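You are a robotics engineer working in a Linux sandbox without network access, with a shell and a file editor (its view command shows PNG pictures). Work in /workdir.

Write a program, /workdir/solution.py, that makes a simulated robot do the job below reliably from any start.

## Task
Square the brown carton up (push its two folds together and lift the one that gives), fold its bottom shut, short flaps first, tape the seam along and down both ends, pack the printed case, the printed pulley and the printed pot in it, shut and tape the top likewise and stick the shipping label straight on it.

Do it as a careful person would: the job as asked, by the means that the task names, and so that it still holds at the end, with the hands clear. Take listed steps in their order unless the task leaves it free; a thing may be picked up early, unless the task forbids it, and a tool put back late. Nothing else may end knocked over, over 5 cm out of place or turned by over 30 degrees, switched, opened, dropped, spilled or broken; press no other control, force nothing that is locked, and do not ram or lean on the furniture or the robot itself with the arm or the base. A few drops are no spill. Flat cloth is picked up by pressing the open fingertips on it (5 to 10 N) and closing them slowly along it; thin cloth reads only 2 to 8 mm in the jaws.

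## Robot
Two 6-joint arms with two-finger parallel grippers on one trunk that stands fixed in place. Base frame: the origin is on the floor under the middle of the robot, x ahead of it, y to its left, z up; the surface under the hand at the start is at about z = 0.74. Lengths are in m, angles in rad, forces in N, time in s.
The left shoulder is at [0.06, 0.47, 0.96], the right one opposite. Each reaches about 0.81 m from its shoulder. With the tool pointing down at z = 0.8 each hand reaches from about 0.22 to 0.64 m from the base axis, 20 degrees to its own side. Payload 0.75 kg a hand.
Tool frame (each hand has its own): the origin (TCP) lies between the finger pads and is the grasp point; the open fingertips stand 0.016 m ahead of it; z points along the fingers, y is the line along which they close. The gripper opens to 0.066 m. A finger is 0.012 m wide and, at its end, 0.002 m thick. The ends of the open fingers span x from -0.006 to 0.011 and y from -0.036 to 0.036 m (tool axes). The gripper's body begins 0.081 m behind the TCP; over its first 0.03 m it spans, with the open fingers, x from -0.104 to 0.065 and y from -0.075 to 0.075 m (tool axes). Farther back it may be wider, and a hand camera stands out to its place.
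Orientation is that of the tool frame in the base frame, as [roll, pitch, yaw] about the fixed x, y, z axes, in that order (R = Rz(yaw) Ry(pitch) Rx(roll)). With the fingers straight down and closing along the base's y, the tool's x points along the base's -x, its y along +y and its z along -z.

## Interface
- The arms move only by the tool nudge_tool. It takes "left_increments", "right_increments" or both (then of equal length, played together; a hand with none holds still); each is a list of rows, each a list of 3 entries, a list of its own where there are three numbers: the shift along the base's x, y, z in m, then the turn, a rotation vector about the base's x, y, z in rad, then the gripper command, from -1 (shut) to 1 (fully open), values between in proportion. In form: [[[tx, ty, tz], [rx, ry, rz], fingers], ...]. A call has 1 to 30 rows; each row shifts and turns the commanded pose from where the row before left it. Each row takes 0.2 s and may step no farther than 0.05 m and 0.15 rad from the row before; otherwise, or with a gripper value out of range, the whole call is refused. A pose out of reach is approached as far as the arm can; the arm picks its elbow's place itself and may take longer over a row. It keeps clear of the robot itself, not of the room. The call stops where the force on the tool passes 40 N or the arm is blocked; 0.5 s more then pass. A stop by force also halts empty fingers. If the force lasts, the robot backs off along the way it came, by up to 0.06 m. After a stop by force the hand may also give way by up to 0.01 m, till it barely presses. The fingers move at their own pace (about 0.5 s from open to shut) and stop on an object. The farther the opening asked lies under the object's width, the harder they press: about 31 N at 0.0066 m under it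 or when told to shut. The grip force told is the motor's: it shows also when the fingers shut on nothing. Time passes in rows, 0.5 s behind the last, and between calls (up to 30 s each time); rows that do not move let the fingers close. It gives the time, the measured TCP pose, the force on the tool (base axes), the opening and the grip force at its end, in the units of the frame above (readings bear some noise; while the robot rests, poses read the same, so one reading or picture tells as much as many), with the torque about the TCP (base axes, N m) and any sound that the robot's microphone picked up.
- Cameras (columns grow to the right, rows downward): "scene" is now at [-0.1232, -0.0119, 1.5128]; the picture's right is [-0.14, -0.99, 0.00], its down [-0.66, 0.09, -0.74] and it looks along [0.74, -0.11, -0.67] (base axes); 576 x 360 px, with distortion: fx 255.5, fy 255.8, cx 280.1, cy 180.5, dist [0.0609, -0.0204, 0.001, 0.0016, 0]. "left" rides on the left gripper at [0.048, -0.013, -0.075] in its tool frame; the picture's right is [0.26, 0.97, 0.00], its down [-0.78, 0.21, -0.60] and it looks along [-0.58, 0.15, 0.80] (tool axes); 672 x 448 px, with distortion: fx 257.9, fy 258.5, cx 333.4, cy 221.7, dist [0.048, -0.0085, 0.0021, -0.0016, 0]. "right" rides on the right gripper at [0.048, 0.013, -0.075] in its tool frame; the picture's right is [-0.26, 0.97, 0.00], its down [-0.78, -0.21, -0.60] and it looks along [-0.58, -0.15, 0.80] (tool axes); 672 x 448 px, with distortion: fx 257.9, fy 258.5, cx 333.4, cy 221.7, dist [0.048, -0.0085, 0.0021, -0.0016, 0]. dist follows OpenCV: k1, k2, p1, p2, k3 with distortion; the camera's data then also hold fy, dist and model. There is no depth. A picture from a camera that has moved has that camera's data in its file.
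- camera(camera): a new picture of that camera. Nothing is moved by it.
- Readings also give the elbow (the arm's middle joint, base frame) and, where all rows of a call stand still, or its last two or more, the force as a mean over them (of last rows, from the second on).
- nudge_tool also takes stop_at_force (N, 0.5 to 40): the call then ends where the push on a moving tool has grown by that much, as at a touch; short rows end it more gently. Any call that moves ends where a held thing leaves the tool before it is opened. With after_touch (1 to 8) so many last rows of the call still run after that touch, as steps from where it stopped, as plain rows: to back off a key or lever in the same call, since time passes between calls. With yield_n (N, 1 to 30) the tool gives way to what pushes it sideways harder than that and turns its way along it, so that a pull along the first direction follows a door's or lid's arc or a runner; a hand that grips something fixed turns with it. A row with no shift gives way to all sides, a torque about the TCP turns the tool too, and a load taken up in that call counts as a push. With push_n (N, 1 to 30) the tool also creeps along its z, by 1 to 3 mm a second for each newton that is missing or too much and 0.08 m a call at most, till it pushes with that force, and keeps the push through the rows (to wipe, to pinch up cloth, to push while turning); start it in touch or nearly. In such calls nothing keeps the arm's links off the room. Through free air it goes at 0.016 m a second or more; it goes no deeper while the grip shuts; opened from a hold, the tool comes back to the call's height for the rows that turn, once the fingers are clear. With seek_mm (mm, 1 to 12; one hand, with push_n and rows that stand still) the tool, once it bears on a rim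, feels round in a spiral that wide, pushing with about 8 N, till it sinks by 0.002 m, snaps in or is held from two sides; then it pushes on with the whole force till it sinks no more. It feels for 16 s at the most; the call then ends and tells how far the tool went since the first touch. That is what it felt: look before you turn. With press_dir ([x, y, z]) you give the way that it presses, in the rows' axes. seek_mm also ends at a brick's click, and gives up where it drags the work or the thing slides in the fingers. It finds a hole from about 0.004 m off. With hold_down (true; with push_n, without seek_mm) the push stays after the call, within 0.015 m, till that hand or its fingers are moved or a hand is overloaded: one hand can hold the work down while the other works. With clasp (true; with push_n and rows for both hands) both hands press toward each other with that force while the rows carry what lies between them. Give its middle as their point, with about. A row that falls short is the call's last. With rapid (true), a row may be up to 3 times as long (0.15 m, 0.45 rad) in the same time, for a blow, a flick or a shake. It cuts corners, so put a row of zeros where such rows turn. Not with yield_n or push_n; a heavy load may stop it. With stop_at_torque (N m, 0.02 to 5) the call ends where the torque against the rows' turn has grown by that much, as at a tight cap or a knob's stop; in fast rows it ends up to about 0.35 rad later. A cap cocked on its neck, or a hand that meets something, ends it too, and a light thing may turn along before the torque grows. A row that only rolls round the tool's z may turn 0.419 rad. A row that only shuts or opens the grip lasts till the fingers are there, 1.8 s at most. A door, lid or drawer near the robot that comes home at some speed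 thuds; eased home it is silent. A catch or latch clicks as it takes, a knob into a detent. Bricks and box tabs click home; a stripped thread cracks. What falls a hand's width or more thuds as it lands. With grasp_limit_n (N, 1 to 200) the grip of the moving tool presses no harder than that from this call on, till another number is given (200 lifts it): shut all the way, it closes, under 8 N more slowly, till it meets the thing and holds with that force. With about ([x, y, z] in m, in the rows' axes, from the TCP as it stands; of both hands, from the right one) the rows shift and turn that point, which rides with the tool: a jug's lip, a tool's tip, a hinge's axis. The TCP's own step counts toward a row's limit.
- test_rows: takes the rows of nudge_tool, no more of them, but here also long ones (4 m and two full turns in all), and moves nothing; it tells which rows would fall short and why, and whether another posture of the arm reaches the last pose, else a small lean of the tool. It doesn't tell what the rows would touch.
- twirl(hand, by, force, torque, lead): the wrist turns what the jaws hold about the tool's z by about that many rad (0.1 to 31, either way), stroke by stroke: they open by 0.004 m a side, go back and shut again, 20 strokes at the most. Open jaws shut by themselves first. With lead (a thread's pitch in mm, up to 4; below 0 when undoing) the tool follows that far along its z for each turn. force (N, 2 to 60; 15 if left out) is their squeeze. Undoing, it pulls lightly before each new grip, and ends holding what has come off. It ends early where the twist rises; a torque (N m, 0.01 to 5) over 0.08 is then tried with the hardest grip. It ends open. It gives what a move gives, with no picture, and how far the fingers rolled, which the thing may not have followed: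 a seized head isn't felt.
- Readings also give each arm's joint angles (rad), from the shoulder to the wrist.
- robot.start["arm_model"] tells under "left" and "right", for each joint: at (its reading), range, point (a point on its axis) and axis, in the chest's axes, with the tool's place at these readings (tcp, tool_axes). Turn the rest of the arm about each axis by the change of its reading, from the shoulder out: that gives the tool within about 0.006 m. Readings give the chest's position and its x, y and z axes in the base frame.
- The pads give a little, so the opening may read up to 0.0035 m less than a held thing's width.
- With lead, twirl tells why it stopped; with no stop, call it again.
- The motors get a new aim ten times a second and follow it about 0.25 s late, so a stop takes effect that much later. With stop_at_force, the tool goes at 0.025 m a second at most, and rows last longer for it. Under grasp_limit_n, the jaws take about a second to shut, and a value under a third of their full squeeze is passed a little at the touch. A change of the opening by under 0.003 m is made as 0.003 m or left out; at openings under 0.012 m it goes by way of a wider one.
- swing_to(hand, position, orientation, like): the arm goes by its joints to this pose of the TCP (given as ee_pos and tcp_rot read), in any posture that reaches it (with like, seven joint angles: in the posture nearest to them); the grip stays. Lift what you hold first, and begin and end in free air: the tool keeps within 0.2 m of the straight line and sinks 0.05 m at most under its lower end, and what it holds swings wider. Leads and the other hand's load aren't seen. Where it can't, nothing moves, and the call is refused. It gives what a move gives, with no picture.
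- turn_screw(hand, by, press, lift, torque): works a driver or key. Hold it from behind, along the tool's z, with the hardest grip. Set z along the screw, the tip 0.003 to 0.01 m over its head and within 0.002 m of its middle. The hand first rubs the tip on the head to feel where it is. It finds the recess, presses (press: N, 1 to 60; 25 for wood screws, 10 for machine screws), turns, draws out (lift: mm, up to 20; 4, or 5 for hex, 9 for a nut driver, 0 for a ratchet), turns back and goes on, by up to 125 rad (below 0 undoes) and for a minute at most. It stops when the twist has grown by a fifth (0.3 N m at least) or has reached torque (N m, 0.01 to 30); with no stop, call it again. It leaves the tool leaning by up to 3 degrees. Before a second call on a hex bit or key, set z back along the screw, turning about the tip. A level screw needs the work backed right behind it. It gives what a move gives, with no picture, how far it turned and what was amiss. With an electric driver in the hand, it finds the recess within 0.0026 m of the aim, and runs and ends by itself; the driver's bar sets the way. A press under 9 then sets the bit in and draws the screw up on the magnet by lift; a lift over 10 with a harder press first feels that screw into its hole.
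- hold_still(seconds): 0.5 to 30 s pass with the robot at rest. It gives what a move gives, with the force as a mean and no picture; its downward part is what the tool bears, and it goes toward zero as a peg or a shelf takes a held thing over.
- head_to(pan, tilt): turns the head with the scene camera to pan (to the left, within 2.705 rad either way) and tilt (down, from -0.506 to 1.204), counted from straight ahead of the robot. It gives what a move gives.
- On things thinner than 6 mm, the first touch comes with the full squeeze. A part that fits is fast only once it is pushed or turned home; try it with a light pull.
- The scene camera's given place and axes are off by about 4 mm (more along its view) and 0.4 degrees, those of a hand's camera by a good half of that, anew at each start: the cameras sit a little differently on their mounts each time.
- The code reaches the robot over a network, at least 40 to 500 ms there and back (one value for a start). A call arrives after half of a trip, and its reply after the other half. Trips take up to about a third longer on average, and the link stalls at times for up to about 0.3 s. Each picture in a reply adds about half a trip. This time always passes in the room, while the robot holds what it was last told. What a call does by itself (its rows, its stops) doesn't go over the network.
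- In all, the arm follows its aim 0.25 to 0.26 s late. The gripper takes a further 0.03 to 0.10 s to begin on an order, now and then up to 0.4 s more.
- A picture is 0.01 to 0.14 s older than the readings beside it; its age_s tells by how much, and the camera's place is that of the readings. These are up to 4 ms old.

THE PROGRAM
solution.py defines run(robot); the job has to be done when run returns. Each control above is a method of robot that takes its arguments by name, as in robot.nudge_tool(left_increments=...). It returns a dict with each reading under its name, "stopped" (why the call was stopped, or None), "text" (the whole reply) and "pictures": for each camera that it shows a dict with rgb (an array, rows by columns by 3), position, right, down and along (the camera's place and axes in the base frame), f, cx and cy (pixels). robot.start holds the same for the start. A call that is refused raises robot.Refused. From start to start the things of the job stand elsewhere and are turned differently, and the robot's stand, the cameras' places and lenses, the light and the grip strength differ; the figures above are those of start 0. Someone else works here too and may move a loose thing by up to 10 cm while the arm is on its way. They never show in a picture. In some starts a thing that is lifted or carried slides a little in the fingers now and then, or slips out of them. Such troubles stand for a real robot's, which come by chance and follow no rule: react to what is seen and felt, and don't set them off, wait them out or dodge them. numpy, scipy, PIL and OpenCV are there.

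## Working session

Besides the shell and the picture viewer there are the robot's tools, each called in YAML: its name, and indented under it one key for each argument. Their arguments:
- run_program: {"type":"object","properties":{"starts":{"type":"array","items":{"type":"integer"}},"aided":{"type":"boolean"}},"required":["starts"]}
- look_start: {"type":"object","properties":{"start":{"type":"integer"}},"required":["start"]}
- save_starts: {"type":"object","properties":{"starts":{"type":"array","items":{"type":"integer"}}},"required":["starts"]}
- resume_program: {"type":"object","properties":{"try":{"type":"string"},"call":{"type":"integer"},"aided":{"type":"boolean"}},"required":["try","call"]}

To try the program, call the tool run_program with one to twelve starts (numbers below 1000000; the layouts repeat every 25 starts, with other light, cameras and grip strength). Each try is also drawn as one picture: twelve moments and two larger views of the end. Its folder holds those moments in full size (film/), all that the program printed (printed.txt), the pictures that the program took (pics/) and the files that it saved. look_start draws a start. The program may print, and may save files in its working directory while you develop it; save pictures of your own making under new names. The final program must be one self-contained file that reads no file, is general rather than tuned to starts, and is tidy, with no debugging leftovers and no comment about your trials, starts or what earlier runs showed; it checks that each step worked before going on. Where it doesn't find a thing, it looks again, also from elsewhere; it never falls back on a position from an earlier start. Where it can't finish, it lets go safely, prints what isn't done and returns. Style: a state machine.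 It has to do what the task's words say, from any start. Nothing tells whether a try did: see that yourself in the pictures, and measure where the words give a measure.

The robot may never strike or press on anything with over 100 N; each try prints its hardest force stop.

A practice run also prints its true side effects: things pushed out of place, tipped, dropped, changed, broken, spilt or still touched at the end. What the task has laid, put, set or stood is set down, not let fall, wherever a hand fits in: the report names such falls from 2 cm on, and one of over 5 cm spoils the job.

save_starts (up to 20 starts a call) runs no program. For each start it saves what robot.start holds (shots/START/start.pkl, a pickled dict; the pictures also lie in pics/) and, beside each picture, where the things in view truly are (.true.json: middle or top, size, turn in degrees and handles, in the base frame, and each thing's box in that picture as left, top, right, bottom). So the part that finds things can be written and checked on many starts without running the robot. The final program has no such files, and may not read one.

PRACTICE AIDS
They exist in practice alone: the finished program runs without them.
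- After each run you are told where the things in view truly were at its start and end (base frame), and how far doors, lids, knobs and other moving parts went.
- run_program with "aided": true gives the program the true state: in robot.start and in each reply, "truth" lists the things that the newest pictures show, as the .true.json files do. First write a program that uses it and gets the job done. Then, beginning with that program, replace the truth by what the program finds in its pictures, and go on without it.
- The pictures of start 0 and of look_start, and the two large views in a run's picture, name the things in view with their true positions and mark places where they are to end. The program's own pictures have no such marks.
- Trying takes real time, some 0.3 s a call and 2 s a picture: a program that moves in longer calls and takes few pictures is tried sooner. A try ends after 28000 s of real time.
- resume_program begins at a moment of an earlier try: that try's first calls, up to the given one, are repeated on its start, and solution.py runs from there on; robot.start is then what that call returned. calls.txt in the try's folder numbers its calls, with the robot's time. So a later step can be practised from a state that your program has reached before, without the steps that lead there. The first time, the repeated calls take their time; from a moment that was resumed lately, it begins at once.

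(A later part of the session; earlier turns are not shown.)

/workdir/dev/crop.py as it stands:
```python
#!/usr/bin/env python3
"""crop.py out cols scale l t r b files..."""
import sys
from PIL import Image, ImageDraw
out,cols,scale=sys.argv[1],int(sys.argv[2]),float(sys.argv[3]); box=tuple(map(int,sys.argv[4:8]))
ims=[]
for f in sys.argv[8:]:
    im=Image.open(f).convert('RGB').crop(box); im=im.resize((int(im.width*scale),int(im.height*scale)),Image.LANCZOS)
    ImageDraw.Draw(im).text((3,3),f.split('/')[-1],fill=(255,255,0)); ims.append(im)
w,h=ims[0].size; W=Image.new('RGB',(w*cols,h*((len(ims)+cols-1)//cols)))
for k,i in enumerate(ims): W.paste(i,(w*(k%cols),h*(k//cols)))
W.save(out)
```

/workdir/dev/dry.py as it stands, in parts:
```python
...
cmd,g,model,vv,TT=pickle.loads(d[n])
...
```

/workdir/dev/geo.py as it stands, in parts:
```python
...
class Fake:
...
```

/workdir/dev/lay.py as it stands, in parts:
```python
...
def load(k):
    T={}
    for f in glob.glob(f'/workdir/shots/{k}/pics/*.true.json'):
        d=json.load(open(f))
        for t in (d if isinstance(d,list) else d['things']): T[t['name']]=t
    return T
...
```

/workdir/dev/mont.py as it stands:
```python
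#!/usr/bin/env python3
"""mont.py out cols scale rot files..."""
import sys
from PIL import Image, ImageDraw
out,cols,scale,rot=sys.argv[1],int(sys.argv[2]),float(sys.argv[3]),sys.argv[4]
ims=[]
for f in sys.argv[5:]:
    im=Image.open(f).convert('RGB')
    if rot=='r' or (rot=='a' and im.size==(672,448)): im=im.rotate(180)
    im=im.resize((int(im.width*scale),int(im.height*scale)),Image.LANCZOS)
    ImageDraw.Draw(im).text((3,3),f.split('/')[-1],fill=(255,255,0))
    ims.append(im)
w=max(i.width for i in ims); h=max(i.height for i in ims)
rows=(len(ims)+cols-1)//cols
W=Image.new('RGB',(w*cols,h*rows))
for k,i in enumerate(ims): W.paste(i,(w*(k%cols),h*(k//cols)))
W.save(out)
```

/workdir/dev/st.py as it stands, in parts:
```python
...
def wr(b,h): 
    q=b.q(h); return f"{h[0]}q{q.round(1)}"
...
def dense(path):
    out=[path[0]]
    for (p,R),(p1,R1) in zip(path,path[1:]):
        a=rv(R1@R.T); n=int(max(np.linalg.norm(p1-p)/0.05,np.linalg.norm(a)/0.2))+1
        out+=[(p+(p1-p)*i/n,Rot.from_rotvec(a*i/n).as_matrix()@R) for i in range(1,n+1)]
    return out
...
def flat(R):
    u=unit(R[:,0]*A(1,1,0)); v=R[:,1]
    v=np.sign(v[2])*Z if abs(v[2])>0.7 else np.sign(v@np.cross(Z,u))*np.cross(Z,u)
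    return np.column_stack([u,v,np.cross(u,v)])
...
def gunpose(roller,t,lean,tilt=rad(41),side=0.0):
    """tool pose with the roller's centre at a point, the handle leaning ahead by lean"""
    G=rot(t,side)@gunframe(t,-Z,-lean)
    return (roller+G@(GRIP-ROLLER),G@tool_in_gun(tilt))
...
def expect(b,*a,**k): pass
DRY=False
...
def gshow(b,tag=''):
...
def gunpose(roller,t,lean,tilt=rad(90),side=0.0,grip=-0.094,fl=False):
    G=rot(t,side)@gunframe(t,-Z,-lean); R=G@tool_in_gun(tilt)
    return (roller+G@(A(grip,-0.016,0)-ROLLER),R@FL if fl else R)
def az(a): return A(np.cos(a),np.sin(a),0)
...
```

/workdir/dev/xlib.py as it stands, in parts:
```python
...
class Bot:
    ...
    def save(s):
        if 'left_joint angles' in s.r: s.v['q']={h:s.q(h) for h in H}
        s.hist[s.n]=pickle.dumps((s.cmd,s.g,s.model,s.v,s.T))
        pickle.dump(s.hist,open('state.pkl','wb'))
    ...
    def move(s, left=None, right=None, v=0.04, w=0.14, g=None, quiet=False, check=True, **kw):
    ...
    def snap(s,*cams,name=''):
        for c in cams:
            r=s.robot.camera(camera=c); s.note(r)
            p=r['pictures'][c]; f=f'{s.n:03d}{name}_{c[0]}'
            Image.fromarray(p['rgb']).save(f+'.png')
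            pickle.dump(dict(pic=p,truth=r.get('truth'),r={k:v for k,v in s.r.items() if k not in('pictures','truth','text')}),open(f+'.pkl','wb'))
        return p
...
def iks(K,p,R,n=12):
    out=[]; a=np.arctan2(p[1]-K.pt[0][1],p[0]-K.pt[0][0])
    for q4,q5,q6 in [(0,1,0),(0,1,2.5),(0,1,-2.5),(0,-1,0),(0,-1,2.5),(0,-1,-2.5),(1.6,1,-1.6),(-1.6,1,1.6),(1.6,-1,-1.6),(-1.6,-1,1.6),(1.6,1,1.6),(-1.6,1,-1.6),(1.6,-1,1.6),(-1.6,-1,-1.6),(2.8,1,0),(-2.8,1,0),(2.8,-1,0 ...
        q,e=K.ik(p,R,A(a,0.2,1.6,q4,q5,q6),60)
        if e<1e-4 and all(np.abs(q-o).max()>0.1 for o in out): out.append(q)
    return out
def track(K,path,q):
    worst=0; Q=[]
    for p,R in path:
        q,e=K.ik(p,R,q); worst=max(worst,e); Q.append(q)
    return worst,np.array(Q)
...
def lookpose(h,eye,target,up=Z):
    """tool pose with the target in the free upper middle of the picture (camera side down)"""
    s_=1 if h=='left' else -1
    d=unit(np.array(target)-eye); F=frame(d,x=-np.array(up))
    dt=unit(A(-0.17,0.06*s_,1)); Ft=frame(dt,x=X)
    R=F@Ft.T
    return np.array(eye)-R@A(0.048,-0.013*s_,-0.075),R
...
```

```bash
cd /workdir; cat > /tmp/k1.py <<'EOF'
exec(open('/workdir/dev/st.py').read()); exec(open('/workdir/dev/geo.py').read())
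b=Fake(); K=b.K['right']
top=A(0.402,-0.09,0.92); t=az(rad(140))
for l0 in (25,32,38):
    P=[gunpose(top+x*t+z*Z,t,rad(l),rad(38),0,-0.061) for x,z,l in ((-0.17,0.0,l0),(-0.126,-0.05,l0),(-0.126,0.012,l0),(0,0.012,38),(0.126,0.012,45),(0.126,-0.06,45),(0.126,-0.06,20))]
    for q in iks(K,*P[0]):
        e,Q=track(K,dense(P),q); print(l0,round(e,3),q.round(2),Q[:,3].min().round(2),Q[:,3].max().round(2),np.abs(Q[:,4]).min().round(2),Q[:,5].min().round(2),Q[:,5].max().round(2),Q[-1].round(2))
EOF
OMP_NUM_THREADS=1 python3 /tmp/k1.py
```

```text
25 0.187 [ 0.65  0.02  1.66 -0.16  0.5   2.8 ] -1.2 -0.16 0.38 2.8 3.05 [ 1.36  0.17  1.64 -0.92  0.77  3.05]
25 0.0 [ 0.65  0.02  1.66  2.98 -0.5  -0.34] 1.94 2.98 0.38 -0.34 0.85 [ 1.36  0.17  1.64  2.22 -0.77  0.81]
32 0.0 [ 0.75  0.    1.72  2.62 -0.47 -0.05] 1.94 2.62 0.42 -0.05 0.85 [ 1.36  0.17  1.64  2.22 -0.77  0.81]
38 0.0 [ 0.83  0.    1.78 -0.85  0.48 -2.93] -1.2 -0.85 0.48 -2.93 -2.29 [ 1.36  0.17  1.64 -0.92  0.77 -2.33]
38 0.0 [ 0.83  0.    1.78  2.29 -0.48  0.21] 1.94 2.29 0.48 0.21 0.85 [ 1.36  0.17  1.64  2.22 -0.77  0.81]
```

```bash
cd /workdir; cat dev/vis0.py; cat > /tmp/a.py <<'EOF'
exec(open('/workdir/dev/st.py').read()); exec(open('/workdir/dev/vis0.py').read())
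import cv2
out=[]
for f in ('003_r','005_r'):
    d=pickle.load(open(f'/workdir/runs/013_start1/{f}.pkl','rb')); im=d['pic']['rgb']
    G=[t for t in d['truth'] if 'gun' in t['name']][0]; l,t,r,b_=G['box']; print(G)
    cr=im[max(0,t-15):b_+15,max(0,l-15):r+15]; s=640/cr.shape[0]
    out.append(cv2.resize(cr,None,fx=s,fy=s,interpolation=cv2.INTER_CUBIC)[:640])
im=np.array(Image.open('/workdir/runs/015_start1/031_l.png'))[20:280,220:400]; out.append(cv2.resize(im,(443,640),interpolation=cv2.INTER_CUBIC))
Image.fromarray(np.hstack(out)).save('/tmp/m.png')
EOF
OMP_NUM_THREADS=1 python3 /tmp/a.py
```

```text
import cv2
class Cam:
    def __init__(s,p):
        s.rgb=p['rgb']; s.p=np.array(p['position'],float)
        s.R=Rot.from_matrix(np.column_stack([p['right'],p['down'],p['along']])).as_matrix()
        s.Kmat=np.array([[p['f'],0,p['cx']],[0,p.get('fy',p['f']),p['cy']],[0,0,1.]]); s.dist=np.array(p.get('dist',np.zeros(5)),float)
        s.h,s.w=s.rgb.shape[:2]
        s.img=cv2.undistort(s.rgb,s.Kmat,s.dist)
    def proj(s,P,R=None,p=None):
        c=(np.asarray(P)-(s.p if p is None else p))@(s.R if R is None else R)
        return c[...,:2]/np.maximum(c[...,2:],1e-3)*[s.Kmat[0,0],s.Kmat[1,1]]+s.Kmat[:2,2]
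    def ray(s,uv):
        d=(np.asarray(uv,float)-s.Kmat[:2,2])/[s.Kmat[0,0],s.Kmat[1,1]]
        return np.concatenate([d,np.ones(d.shape[:-1]+(1,))],-1)@s.R.T
    def onz(s,uv,z):
        d=s.ray(uv); return s.p+d*((z-s.p[2])/d[...,2:])
def ortho(cam,z,x0=0.2,x1=0.8,y0=-0.6,y1=0.6,res=0.001):
    xs=np.arange(x1,x0,-res); ys=np.arange(y1,y0,-res)
    P=np.stack(np.broadcast_arrays(xs[:,None],ys[None,:],z),-1)
    uv=cam.proj(P).astype(np.float32)
    return cv2.remap(cam.img,uv[...,0],uv[...,1],cv2.INTER_CUBIC)Traceback (most recent call last):
  File "/tmp/a.py", line 6, in <module>
    G=[t for t in d['truth'] if 'gun' in t['name']][0]; l,t,r,b_=G['box']; print(G)
                                                                 ~^^^^^^^
KeyError: 'box'
```

View /tmp/m.png

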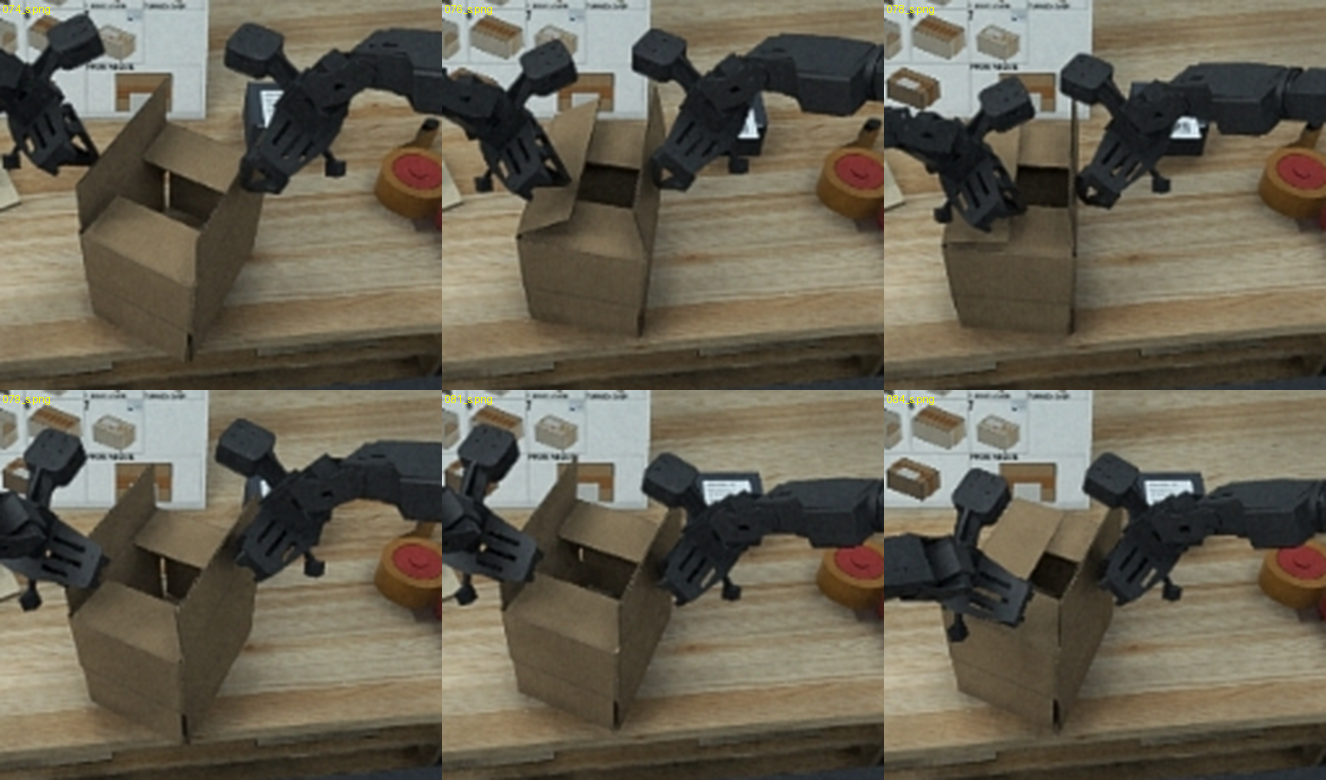

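```bash
cd /workdir; cat > /tmp/a.py <<'EOF'
exec(open('/workdir/dev/st.py').read()); exec(open('/workdir/dev/vis0.py').read())
out=[]
im=np.array(Image.open('/workdir/runs/013_start1/003_r.png'))[110:310,190:340]; out.append(cv2.resize(im,(450,600),interpolation=cv2.INTER_CUBIC))
im=np.array(Image.open('/workdir/runs/015_start1/031_l.png'))[20:280,220:400]; out.append(cv2.resize(im,(415,600),interpolation=cv2.INTER_CUBIC))
im=np.array(Image.open('/workdir/runs/040_start26/068_s.png'))[135:215,350:420]; out.append(cv2.resize(im,(525,600),interpolation=cv2.INTER_CUBIC))
Image.fromarray(np.hstack(out)).save('/tmp/m.png')
EOF
OMP_NUM_THREADS=1 python3 /tmp/a.py
```

```text
(no output)
```

View /tmp/m.png

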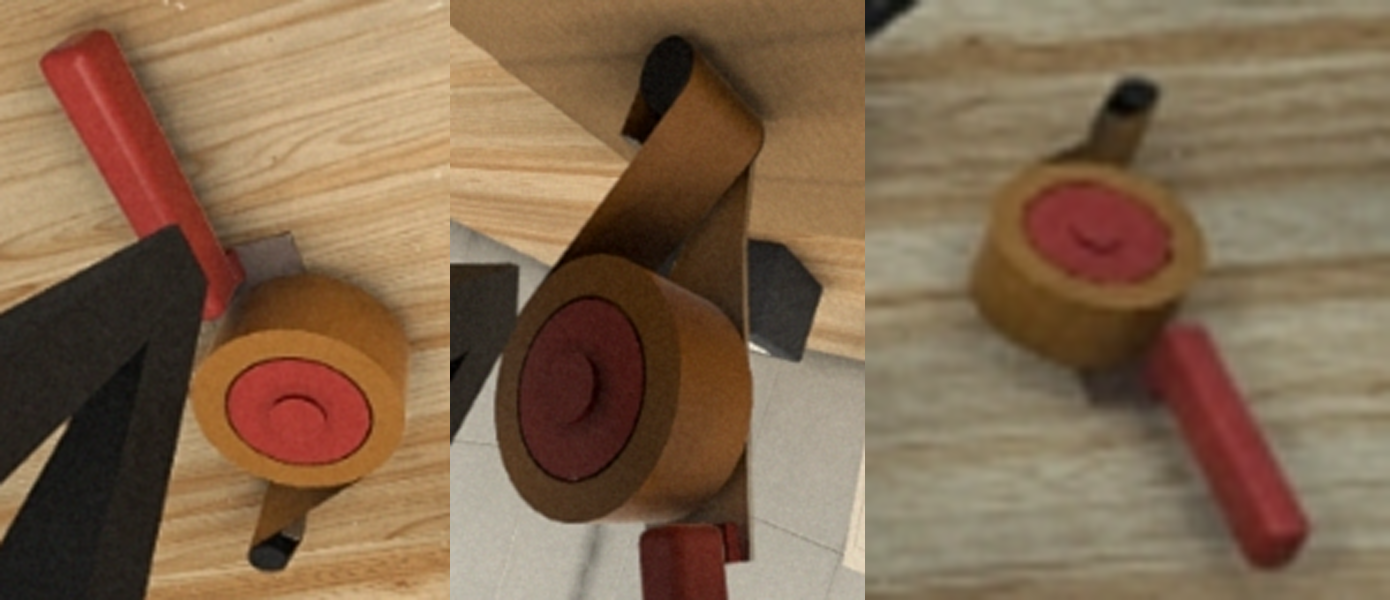

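```bash
cd /workdir; cat > solution.py <<'EOF'
exec(open('/workdir/dev/st.py').read())
def run(robot):
    b=Bot(robot,('045_start26',103))
    c,R,th=b.v['cf']; R=flat(R); u=R[:,0]; t=-u; n=np.cross(Z,t); top=c*A(1,1,0)+0.92*Z; expect(b,c,R,(90,90,90,90))
    D=0*Z; GP=lambda x,z,l,s=0: gunpose(top+x*t+z*Z+D,t,rad(l),rad(38),0,-0.061)
    P=[GP(*x) for x in ((-0.17,0.08,39),(-0.15,-0.04,38),(-0.126,0.012,38),(0,0.012,38),(0.126,0.012,45),(0.126,-0.06,45))]
    q=[q for q in iks(b.K['right'],*P[0]) if q[4]>0 and q[5]<0][0]
    b.move(right=b.route('right',*P[0],q),quiet=True); print(wr(b,'right')); b.snap('scene'); r=gshow(b)
    if DRY: r=A(-0.17,0,0.08)
    D+=(-0.17-r[0])*t-r[1]*n+(0.08-r[2])*Z
    b.move(right=GP(-0.16,-0.045,38),v=0.02); b.snap('scene'); r=gshow(b)
    if DRY: r=A(-0.16,0,-0.045)
    D+=(-0.16-r[0])*t-r[1]*n+(-0.045-r[2])*Z; print(D.round(3))
    for x in ((-0.125,-0.045,38),(-0.10,-0.045,38),(-0.10,-0.02,38),(-0.10,0.005,38),(-0.085,0.0,38),(-0.05,-0.01,38),(-0.02,-0.01,38)):
        b.move(right=GP(*x),v=0.008,quiet=True); b.snap('scene'); gshow(b,str(x))
    b.snap('left','right'); print(b.seen)
EOF
OMP_NUM_THREADS=1 python3 dev/dry.py 045_start26 103 | grep -v "l\.t"
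```

```text
Traceback (most recent call last):
  File "/workdir/dev/dry.py", line 44, in <module>
    run(Robot())
    ~~~^^^^^^^^^
  File "<string>", line 7, in run
IndexError: list index out of range
```

resume_program:
  try: "runs/045_start26"
  call: 103
  aided: true

```text
start 26: the program crashed; ended at 158 s after 0 calls; force stops 0; side effects: carton back bottom is still touched; carton front bottom is still touched; pc gun is still touched; picture: runs/046_start26/film.png
truly, at the start (base frame, m): brown carton middle [0.452, -0.015, 0.742], turned -88.0 degrees; printed case middle [0.542, 0.395, 0.763], turned -153.0 degrees; brown carton inside top [0.407, -0.016, 0.818], turned -88.0 degrees; printed pulley middle [0.576, 0.306, 0.764], turned -159.0 degrees; printed pot middle [0.609, 0.218, 0.769], turned -159.0 degrees; shipping label middle [0.654, -0.294, 0.815], turned -97.0 degrees; brown carton front bottom flap middle [0.363, -0.018, 0.742], turned to 0.0 degrees (shut 90.0, open 0.0); brown carton left bottom flap middle [0.366, 0.017, 0.748], turned to 0.0 degrees (shut 90.0, open 0.0); brown carton back bottom flap middle [0.368, -0.168, 0.751], turned to 0.0 degrees (shut 90.0, open 0.0); brown carton left wall middle [0.451, 0.02, 0.748], turned to 2.0 degrees (shut 90.0, open 0.0); brown carton back wall middle [0.457, -0.165, 0.751], turned to 178.0 degrees (shut 90.0, open 0.0); brown carton left top flap middle [0.535, 0.023, 0.748], turned to 0.0 degrees (shut 90.0, open 0.0); brown carton front top flap middle [0.541, -0.012, 0.742], turned to 0.0 degrees (shut 90.0, open 0.0); brown carton back top flap middle [0.546, -0.162, 0.751], turned to 0.0 degrees (shut 90.0, open 0.0); parts board middle [0.576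, 0.306, 0.744], turned -159.0 degrees
truly, at the end (base frame, m): brown carton middle [0.351, -0.147, 0.866], turned -40.0 degrees; brown carton inside top [0.4, -0.089, 0.911], turned -40.0 degrees; printed pot middle [0.609, 0.218, 0.769], turned -159.0 degrees; shipping label middle [0.654, -0.294, 0.815], turned -97.0 degrees; brown carton left bottom flap middle [0.345, -0.044, 0.912], turned to 92.3 degrees (shut 90.0, open 0.0); brown carton left wall middle [0.317, -0.018, 0.866], turned to 87.9 degrees (shut 90.0, open 0.0); red tape gun middle [0.482, -0.484, 1.007], turned -7.0 degrees; brown carton back bottom flap middle [0.429, -0.062, 0.917], turned to 90.4 degrees (shut 90.0, open 0.0); brown carton front bottom flap middle [0.375, -0.118, 0.918], turned to 88.2 degrees (shut 90.0, open 0.0); brown carton back wall middle [0.454, -0.033, 0.866], turned to 92.1 degrees (shut 90.0, open 0.0); brown carton left top flap middle [0.316, -0.018, 0.781], turned to 0.0 degrees (shut 90.0, open 0.0); brown carton right bottom flap middle [0.46, -0.137, 0.911], turned to 93.4 degrees (shut 90.0, open 0.0); brown carton back top flap middle [0.452, -0.035, 0.778], turned to 3.0 degrees (shut 90.0, open 0.0); brown carton front top flap middle [0.351, -0.147, 0.778], turned to 0.9 degrees (shut 90.0, open 0.0); brown carton right wall middle [0.488, -0.162, 0.866], turned to 87.9 degrees (shut 90.0, open 0.0); brown carton right top flap middle [0.488, -0.162, 0.781], turned to -0.0 degrees (shut 90.0, open 0.0)
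truly, parts that move: brown carton front bottom flap turns from 90 (shut) to 0 (open) degrees: 0 at the start, 0 to 90.4 on the way, 88.2 at the end; brown carton left bottom flap turns from 90 (shut) to 0 (open) degrees: 0 at the start, 0 to 92.4 on the way, 92.3 at the end; brown carton back bottom flap turns from 90 (shut) to 0 (open) degrees: 0 at the start, -1.4 to 90.4 on the way, 90.4 at the end; brown carton left wall turns from 90 (shut) to 0 (open) degrees: 2 at the start, 2 to 91.2 on the way, 87.9 at the end; brown carton back wall turns from 90 (shut) to 0 (open) degrees: 178 at the start, 88.8 to 178 on the way, 92.1 at the end; brown carton left top flap turns from 90 (shut) to 0 (open) degrees: 0 at the start, 0 to 0 on the way, 0 at the end; brown carton front top flap turns from 90 (shut) to 0 (open) degrees: 0 at the start, -3.3 to 3.2 on the way, 0.9 at the end; brown carton back top flap turns from 90 (shut) to 0 (open) degrees: 0 at the start, 0 to 7 on the way, 3 at the end
Traceback (most recent call last):
  File "solution.py", line 7, in run
    q=[q for q in iks(b.K['right'],*P[0]) if q[4]>0 and q[5]<0][0]
      ~~~~~~~~~~~~~~~~~~~~~~~~~~~~~~~~~~~~~~~~~~~~~~~~~~~~~~~~~^^^
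IndexError: list index out of range
```

```bash
cd /workdir; sed -i 's/(-0.17,0.08,39)/(-0.19,0.02,42)/; s/A(-0.17,0,0.08)/A(-0.19,0,0.02)/; s/(-0.17-r\[0\])/(-0.19-r[0])/; s/(0.08-r\[2\])/(0.02-r[2])/' solution.py; OMP_NUM_THREADS=1 python3 dev/dry.py 045_start26 103 | grep -v "l\.t"
```

```text
rq[ 0.8 -0.   1.8 -0.9  0.5 -3. ]
 # 105 
#106 r [ 0.449 -0.131  1.055] e[0. 0. 0.] a[0. 0. 0.] F[0. 0. 0.] w0.0 0
 # 106 
[0. 0. 0.]
 # 107 (-0.125, -0.045, 38)
 # 108 (-0.1, -0.045, 38)
 # 109 (-0.1, -0.02, 38)
 # 110 (-0.1, 0.005, 38)
 # 111 (-0.085, 0.0, 38)
      near: r.f-|o.blk:3
 # 112 (-0.05, -0.01, 38)
      near: r.f-|o.blk:-11 r.t-|o.blk:-12 r.f+|o.blk:-4 r.t+|o.blk:-4
 # 113 (-0.02, -0.01, 38)
set()
```

```bash
cd /workdir; sed -i 's/(-0.085,0.0,38),(-0.05,-0.01,38),(-0.02,-0.01,38)/(-0.09,0.0,36),(-0.065,-0.01,33)/' solution.py; OMP_NUM_THREADS=1 python3 dev/dry.py 045_start26 103 | grep -v "l\.t" | tail -4
```

```text
 # 110 (-0.1, 0.005, 38)
 # 111 (-0.09, 0.0, 36)
 # 112 (-0.065, -0.01, 33)
set()
```

resume_program:
  try: "runs/045_start26"
  call: 103
  aided: true

```text
start 26: the program ran to its end; ended at 181 s after 19 calls; force stops 0; side effects: carton back bottom is still touched; carton front bottom is still touched; pc gun is still touched; picture: runs/047_start26/film.png
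truly, at the start (base frame, m): brown carton middle [0.452, -0.015, 0.742], turned -88.0 degrees; printed case middle [0.542, 0.395, 0.763], turned -153.0 degrees; brown carton inside top [0.407, -0.016, 0.818], turned -88.0 degrees; printed pulley middle [0.576, 0.306, 0.764], turned -159.0 degrees; printed pot middle [0.609, 0.218, 0.769], turned -159.0 degrees; shipping label middle [0.654, -0.294, 0.815], turned -97.0 degrees; brown carton front bottom flap middle [0.363, -0.018, 0.742], turned to 0.0 degrees (shut 90.0, open 0.0); brown carton left bottom flap middle [0.366, 0.017, 0.748], turned to 0.0 degrees (shut 90.0, open 0.0); brown carton back bottom flap middle [0.368, -0.168, 0.751], turned to 0.0 degrees (shut 90.0, open 0.0); brown carton left wall middle [0.451, 0.02, 0.748], turned to 2.0 degrees (shut 90.0, open 0.0); brown carton back wall middle [0.457, -0.165, 0.751], turned to 178.0 degrees (shut 90.0, open 0.0); brown carton left top flap middle [0.535, 0.023, 0.748], turned to 0.0 degrees (shut 90.0, open 0.0); brown carton front top flap middle [0.541, -0.012, 0.742], turned to 0.0 degrees (shut 90.0, open 0.0); brown carton back top flap middle [0.546, -0.162, 0.751], turned to 0.0 degrees (shut 90.0, open 0.0); parts board middle [0.576, 0.306, 0.744], turned -159.0 degrees
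truly, at the end (base frame, m): brown carton middle [0.351, -0.146, 0.866], turned -40.0 degrees; brown carton inside top [0.4, -0.087, 0.911], turned -40.0 degrees; printed pot middle [0.609, 0.218, 0.769], turned -159.0 degrees; shipping label middle [0.654, -0.294, 0.815], turned -97.0 degrees; brown carton left bottom flap middle [0.345, -0.043, 0.912], turned to 92.3 degrees (shut 90.0, open 0.0); brown carton left wall middle [0.317, -0.017, 0.866], turned to 87.4 degrees (shut 90.0, open 0.0); red tape gun middle [0.463, -0.122, 1.05], turned -44.0 degrees; brown carton back bottom flap middle [0.43, -0.062, 0.917], turned to 90.4 degrees (shut 90.0, open 0.0); brown carton front bottom flap middle [0.375, -0.117, 0.918], turned to 88.4 degrees (shut 90.0, open 0.0); brown carton back wall middle [0.455, -0.032, 0.866], turned to 92.6 degrees (shut 90.0, open 0.0); brown carton left top flap middle [0.317, -0.017, 0.781], turned to 0.0 degrees (shut 90.0, open 0.0); brown carton right bottom flap middle [0.46, -0.135, 0.911], turned to 93.4 degrees (shut 90.0, open 0.0); brown carton front top flap middle [0.351, -0.146, 0.778], turned to 0.2 degrees (shut 90.0, open 0.0); brown carton right wall middle [0.488, -0.161, 0.866], turned to 87.4 degrees (shut 90.0, open 0.0); parts board middle [0.576, 0.306, 0.744], turned -159.0 degrees
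truly, parts that move: brown carton front bottom flap turns from 90 (shut) to 0 (open) degrees: 0 at the start, 0 to 90.4 on the way, 88.4 at the end; brown carton left bottom flap turns from 90 (shut) to 0 (open) degrees: 0 at the start, 0 to 92.3 on the way, 92.3 at the end; brown carton back bottom flap turns from 90 (shut) to 0 (open) degrees: 0 at the start, 0 to 90.4 on the way, 90.4 at the end; brown carton left wall turns from 90 (shut) to 0 (open) degrees: 2 at the start, 2 to 87.9 on the way, 87.4 at the end; brown carton back wall turns from 90 (shut) to 0 (open) degrees: 178 at the start, 92.1 to 178 on the way, 92.6 at the end; brown carton left top flap turns from 90 (shut) to 0 (open) degrees: 0 at the start, 0 to 0 on the way, 0 at the end; brown carton front top flap turns from 90 (shut) to 0 (open) degrees: 0 at the start, 0 to 0.9 on the way, 0.2 at the end; brown carton back top flap turns from 90 (shut) to 0 (open) degrees: 0 at the start, 0 to 0 on the way, 0 at the end
  >> right hand out of reach, approached as far as the arm can: row 20 (row 20: joint 6 at its end (1 is at the shoulder); short by 0.004 m and 0.052 rad)
rq[ 0.8  0.   1.7 -0.8  0.6 -3. ]
 #106  roller t,n,z=[-184.   21.   14.] lean=38 side=4 yaw=4 tilt=36 grip=[-56. -17.   1.] c=[ 0.402 -0.089  0.866] y=-40 92/93/88/90 [-6  2 18] [-7 -8 -7] 
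#107 r [ 0.475 -0.124  1.063] e[ 7. -6.  2.] a[ 1.  3. -2.] F[-3. -4. -2.] w0.0218 31.6
 #108  roller t,n,z=[-161.   -4.  -40.] lean=34 side=4 yaw=4 tilt=35 grip=[-57. -16.   2.] c=[ 0.402 -0.089  0.866] y=-40 92/93/88/90 [-4  2 18] [-3 -4 -2] 
[0.015 0.01  0.001]
 #110 (-0.125, -0.045, 38) roller t,n,z=[-145.   -5.  -42.] lean=38 side=3 yaw=2 tilt=37 grip=[-56. -17.   2.] c=[ 0.402 -0.089  0.866] y=-40 92/93/88/90 [-5  4 18] [ 6  0 -2] 
 #112 (-0.1, -0.045, 38) roller t,n,z=[-143.   -5.  -33.] lean=43 side=1 yaw=4 tilt=39 grip=[-56. -17.   2.] c=[ 0.402 -0.089  0.866] y=-40 92/93/88/90 [-6  4 19] [  4 -10  -4] 
 #114 (-0.1, -0.02, 38) roller t,n,z=[-135.   -7.  -23.] lean=42 side=1 yaw=4 tilt=39 grip=[-56. -18.   1.] c=[ 0.403 -0.089  0.866] y=-40 92/93/88/90 [-5  2 18] [  4  -5 -10] 
 #116 (-0.1, 0.005, 38) roller t,n,z=[-128.   -8.  -10.] lean=41 side=2 yaw=3 tilt=39 grip=[-58. -18.   1.] c=[ 0.403 -0.089  0.866] y=-40 92/93/88/90 [-4  3 18] [  4  -2 -12] 
  >> heard: rip
 #118 (-0.09, 0.0, 36) roller t,n,z=[-127.   -7.  -10.] lean=41 side=2 yaw=3 tilt=40 grip=[-58. -18.   0.] c=[ 0.403 -0.089  0.866] y=-40 92/93/88/90 [-6  4 18] [  5  -4 -12] 
 #120 (-0.065, -0.01, 33) roller t,n,z=[-128.   -7.   -7.] lean=43 side=2 yaw=2 tilt=40 grip=[-58. -18.  -0.] c=[ 0.403 -0.089  0.866] y=-40 92/93/88/90 [-7  4 19] [ 7 -5 -8] 
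{'left wall', 'brown carton', 'inside', 'left bottom flap', 'left top flap', 'right wall', 'back wall', 'red tape gun', 'right bottom flap', 'front bottom flap', 'printed pot', 'parts board', 'shipping label', 'back bottom flap', 'front top flap'}
```

```bash
cd /workdir; ls runs/047_start26/ runs/047_start26/film; python3 dev/crop.py /tmp/a.png 4 2.2 230 80 390 230 runs/047_start26/{108,112,116,120}_s.png; python3 dev/mont.py /tmp/b.png 2 1.05 r runs/047_start26/121_l.png runs/047_start26/122_r.png; python3 -c "
from PIL import Image
a=Image.open('/tmp/a.png');b=Image.open('/tmp/b.png');W=Image.new('RGB',(max(a.width,b.width),a.height+b.height));W.paste(a,(0,0));W.paste(b,(0,a.height));W.save('/tmp/m.png')"
```

```text
runs/047_start26/:
106_s.pkl
106_s.png
108_s.pkl
108_s.png
110_s.pkl
110_s.png
112_s.pkl
112_s.png
114_s.pkl
114_s.png
116_s.pkl
116_s.png
118_s.pkl
118_s.png
120_s.pkl
120_s.png
121_l.pkl
121_l.png
122_r.pkl
122_r.png
calls.txt
film
film.png
pics
printed.txt
solution.py
state.pkl

runs/047_start26/film:
00_158s.png
01_170s.png
02_170s.png
03_171s.png
04_173s.png
05_175s.png
06_175s.png
07_176s.png
08_178s.png
09_179s.png
10_180s.png
11_181s.png
```

View /tmp/m.png

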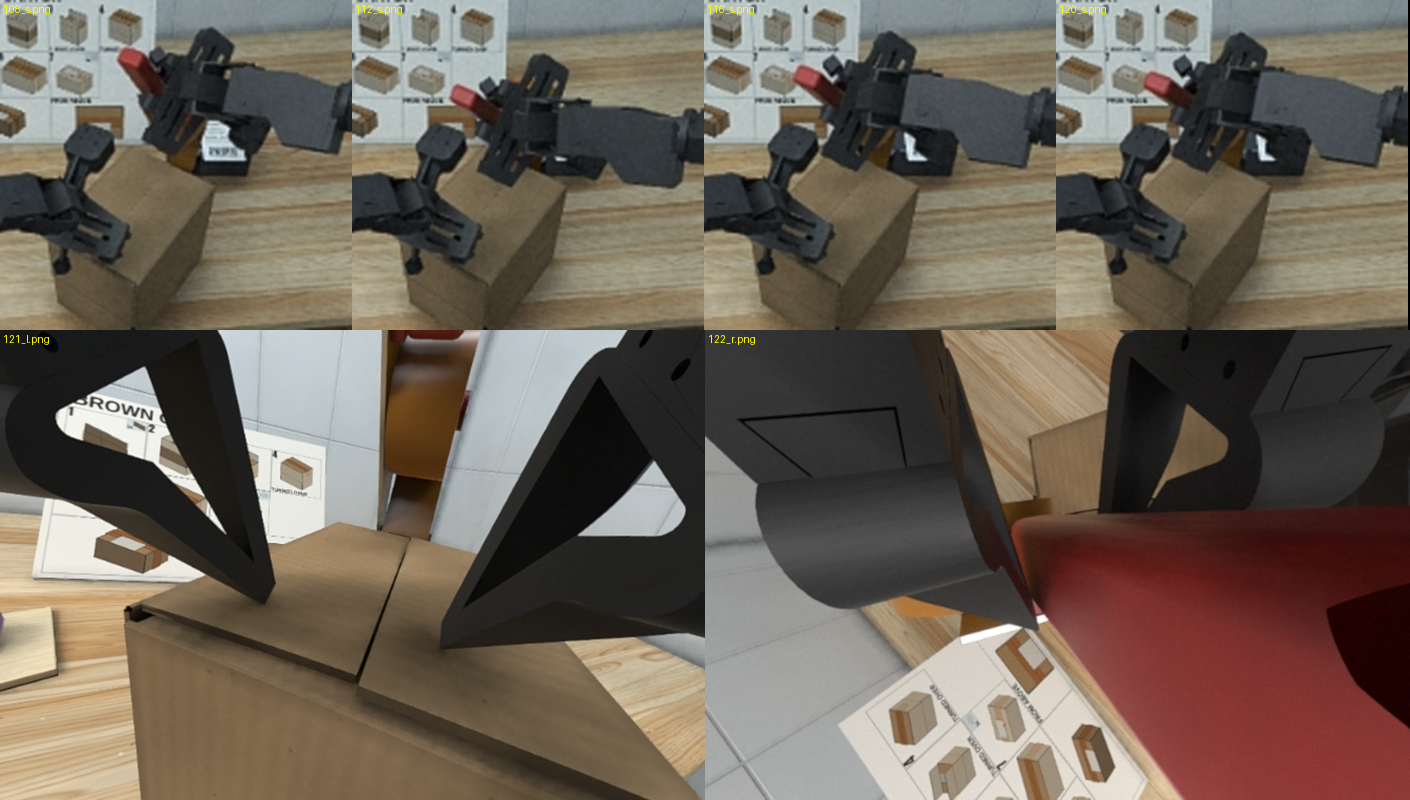

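```bash
cd /workdir; cat > solution.py <<'EOF'
exec(open('/workdir/dev/st.py').read())
def run(robot):
    b=Bot(robot,('047_start26',120))
    c,R,th=b.v['cf']; R=flat(R); u=R[:,0]; t=-u; n=np.cross(Z,t); top=c*A(1,1,0)+0.92*Z
    D=A(0.015,0.01,0.001); GP=lambda x,z,l,s=0: gunpose(top+x*t+z*Z+D,t,rad(l),rad(38),0,-0.061)
    for x in ((-0.10,0.035,33),(-0.075,0.03,28),(-0.06,0.0,24),(-0.03,-0.005,20)):
        b.move(right=GP(*x),v=0.008,quiet=True); b.snap('left'); gshow(b,str(x))
    b.move(left=[(b.cmd['left'][0]+0.06*Z,None),(b.cmd['left'][0]+0.06*Z-0.1*n+0.1*t,None)],quiet=True); b.snap('scene','left'); gshow(b,'left off')
EOF
OMP_NUM_THREADS=1 python3 dev/dry.py 047_start26 120 | grep -v "l\.t" | tail
```

```text
 # 121 (-0.1, 0.035, 33)
 # 122 (-0.075, 0.03, 28)
 # 123 (-0.06, 0.0, 24)
 # 124 (-0.03, -0.005, 20)
 # 125 left off
```

resume_program:
  try: "runs/047_start26"
  call: 120
  aided: true

```text
start 26: the program ran to its end; ended at 190 s after 11 calls; force stops 0; side effects: pc gun is still touched; picture: runs/048_start26/film.png
truly, at the start (base frame, m): brown carton middle [0.452, -0.015, 0.742], turned -88.0 degrees; printed case middle [0.542, 0.395, 0.763], turned -153.0 degrees; brown carton inside top [0.407, -0.016, 0.818], turned -88.0 degrees; printed pulley middle [0.576, 0.306, 0.764], turned -159.0 degrees; printed pot middle [0.609, 0.218, 0.769], turned -159.0 degrees; shipping label middle [0.654, -0.294, 0.815], turned -97.0 degrees; brown carton front bottom flap middle [0.363, -0.018, 0.742], turned to 0.0 degrees (shut 90.0, open 0.0); brown carton left bottom flap middle [0.366, 0.017, 0.748], turned to 0.0 degrees (shut 90.0, open 0.0); brown carton back bottom flap middle [0.368, -0.168, 0.751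], turned to 0.0 degrees (shut 90.0, open 0.0); brown carton left wall middle [0.451, 0.02, 0.748], turned to 2.0 degrees (shut 90.0, open 0.0); brown carton back wall middle [0.457, -0.165, 0.751], turned to 178.0 degrees (shut 90.0, open 0.0); brown carton left top flap middle [0.535, 0.023, 0.748], turned to 0.0 degrees (shut 90.0, open 0.0); brown carton front top flap middle [0.541, -0.012, 0.742], turned to 0.0 degrees (shut 90.0, open 0.0); brown carton back top flap middle [0.546, -0.162, 0.751], turned to 0.0 degrees (shut 90.0, open 0.0); parts board middle [0.576, 0.306, 0.744], turned -159.0 degrees
truly, at the end (base frame, m): brown carton middle [0.35, -0.147, 0.866], turned -40.0 degrees; printed case middle [0.542, 0.395, 0.763], turned -153.0 degrees; brown carton inside top [0.399, -0.089, 0.911], turned -40.0 degrees; printed pulley middle [0.576, 0.306, 0.764], turned -159.0 degrees; printed pot middle [0.609, 0.218, 0.769], turned -159.0 degrees; shipping label middle [0.654, -0.294, 0.815], turned -97.0 degrees; red tape gun middle [0.455, -0.108, 1.08], turned -39.0 degrees; brown carton left wall middle [0.316, -0.019, 0.866], turned to 87.4 degrees (shut 90.0, open 0.0); brown carton left bottom flap middle [0.344, -0.044, 0.912], turned to 92.3 degrees (shut 90.0, open 0.0); brown carton back bottom flap middle [0.429, -0.063, 0.917], turned to 90.4 degrees (shut 90.0, open 0.0); brown carton back wall middle [0.454, -0.034, 0.866], turned to 92.6 degrees (shut 90.0, open 0.0); brown carton front bottom flap middle [0.374, -0.118, 0.918], turned to 88.1 degrees (shut 90.0, open 0.0); brown carton left top flap middle [0.316, -0.019, 0.782], turned to 0.0 degrees (shut 90.0, open 0.0); brown carton right bottom flap middle [0.459, -0.137, 0.911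], turned to 93.4 degrees (shut 90.0, open 0.0); brown carton back top flap middle [0.453, -0.035, 0.778], turned to 2.3 degrees (shut 90.0, open 0.0); brown carton right wall middle [0.487, -0.162, 0.866], turned to 87.4 degrees (shut 90.0, open 0.0)
truly, parts that move: brown carton front bottom flap turns from 90 (shut) to 0 (open) degrees: 0 at the start, 0 to 90.4 on the way, 88.1 at the end; brown carton left bottom flap turns from 90 (shut) to 0 (open) degrees: 0 at the start, 0 to 92.3 on the way, 92.3 at the end; brown carton back bottom flap turns from 90 (shut) to 0 (open) degrees: 0 at the start, 0 to 90.4 on the way, 90.4 at the end; brown carton left wall turns from 90 (shut) to 0 (open) degrees: 2 at the start, 2 to 87.9 on the way, 87.4 at the end; brown carton back wall turns from 90 (shut) to 0 (open) degrees: 178 at the start, 92.1 to 178 on the way, 92.6 at the end; brown carton left top flap turns from 90 (shut) to 0 (open) degrees: 0 at the start, 0 to 0 on the way, 0 at the end; brown carton front top flap turns from 90 (shut) to 0 (open) degrees: 0 at the start, 0 to 1.4 on the way, 1.4 at the end; brown carton back top flap turns from 90 (shut) to 0 (open) degrees: 0 at the start, 0 to 2.3 on the way, 2.3 at the end
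  >> heard: rip
 #122 (-0.1, 0.035, 33) roller t,n,z=[-112.  -18.   14.] lean=34 side=0 yaw=1 tilt=42 grip=[-61. -17.  -1.] c=[ 0.403 -0.089  0.866] y=-40 92/93/88/90 [-4  2 16] [ -1   0 -11] 
 #124 (-0.075, 0.03, 28) roller t,n,z=[-89. -20.  12.] lean=29 side=-1 yaw=4 tilt=41 grip=[-61. -16.  -1.] c=[ 0.403 -0.089  0.866] y=-40 92/93/88/90 [-5  1 16] [ 2  1 -9] 
 #126 (-0.06, 0.0, 24) roller t,n,z=[-88. -22.  11.] lean=28 side=-1 yaw=1 tilt=40 grip=[-62. -16.  -1.] c=[ 0.403 -0.089  0.866] y=-40 92/93/88/90 [-3  1 16] [5 8 9] 
 #128 (-0.03, -0.005, 20) roller t,n,z=[-72. -21.  11.] lean=26 side=-1 yaw=-0 tilt=40 grip=[-62. -16.  -1.] c=[ 0.403 -0.089  0.866] y=-40 92/93/88/90 [-4  2 17] [ 0 -1  3] 
 #131 left off roller t,n,z=[-69. -23.  11.] lean=26 side=-1 yaw=1 tilt=40 grip=[-62. -16.  -0.] c=[ 0.402 -0.091  0.867] y=-40 92/?/88/90 [ 4 -8  0] [ 1 -1  3]
```

```bash
cd /workdir; python3 dev/mont.py /tmp/m.png 2 1.0 a runs/048_start26/{122_l,128_l,131_l,130_s}.png
```

```text
(no output)
```

View /tmp/m.png

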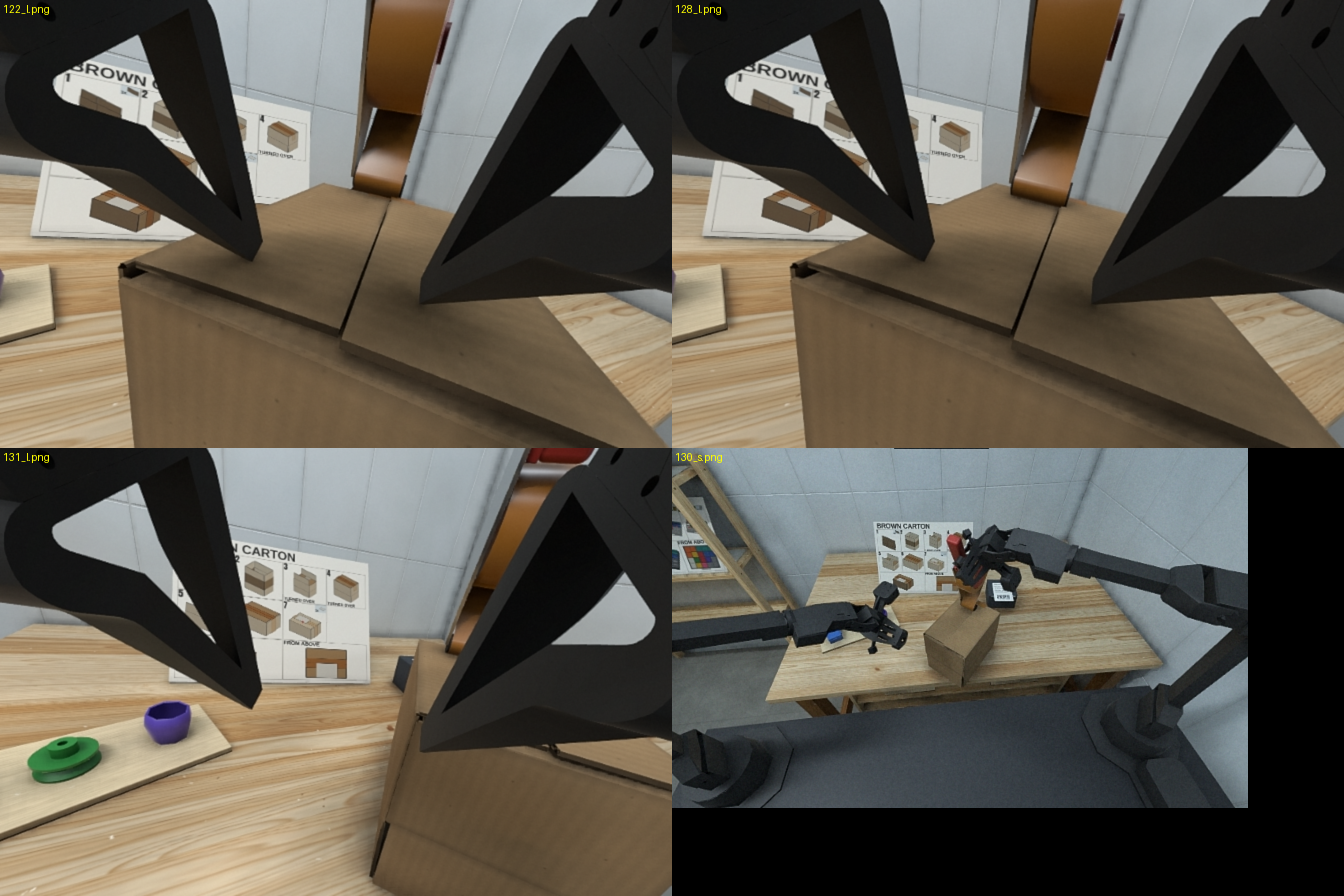

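```bash
cd /workdir; cat > solution.py <<'EOF'
exec(open('/workdir/dev/st.py').read())
def run(robot):
    b=Bot(robot,('048_start26',131))
    c,R,th=b.v['cf']; R=flat(R); u=R[:,0]; t=-u; n=np.cross(Z,t); top=c*A(1,1,0)+0.92*Z
    b.go(left=lookpose('left',top+0.22*t-0.22*n+0.05*Z,top+0.09*t+0.02*Z),quiet=True); print(wr(b,'left'))
    D=A(0.015,0.01,0.001)+0.018*n; GP=lambda x,z,l,s=0: gunpose(top+x*t+z*Z+D,t,rad(l),rad(40),0,-0.061)
    for x in ((0.02,0.0,25),(0.08,0.0,30),(0.13,0.0,38),(0.15,-0.005,42),(0.15,-0.03,44),(0.135,-0.06,44),(0.12,-0.08,44)):
        b.move(right=GP(*x),v=0.008,quiet=True); b.snap('left'); gshow(b,str(x))
    b.snap('scene')
EOF
OMP_NUM_THREADS=1 python3 dev/dry.py 048_start26 131 | tail -12
```

```text
lq[ 0.4  0.3  1.9  1.4  1.3 -2.2]
 # 133 (0.02, 0.0, 25)
 # 134 (0.08, 0.0, 30)
 # 135 (0.13, 0.0, 38)
 # 136 (0.15, -0.005, 42)
 # 137 (0.15, -0.03, 44)
 # 138 (0.135, -0.06, 44)
 # 139 (0.12, -0.08, 44)
```

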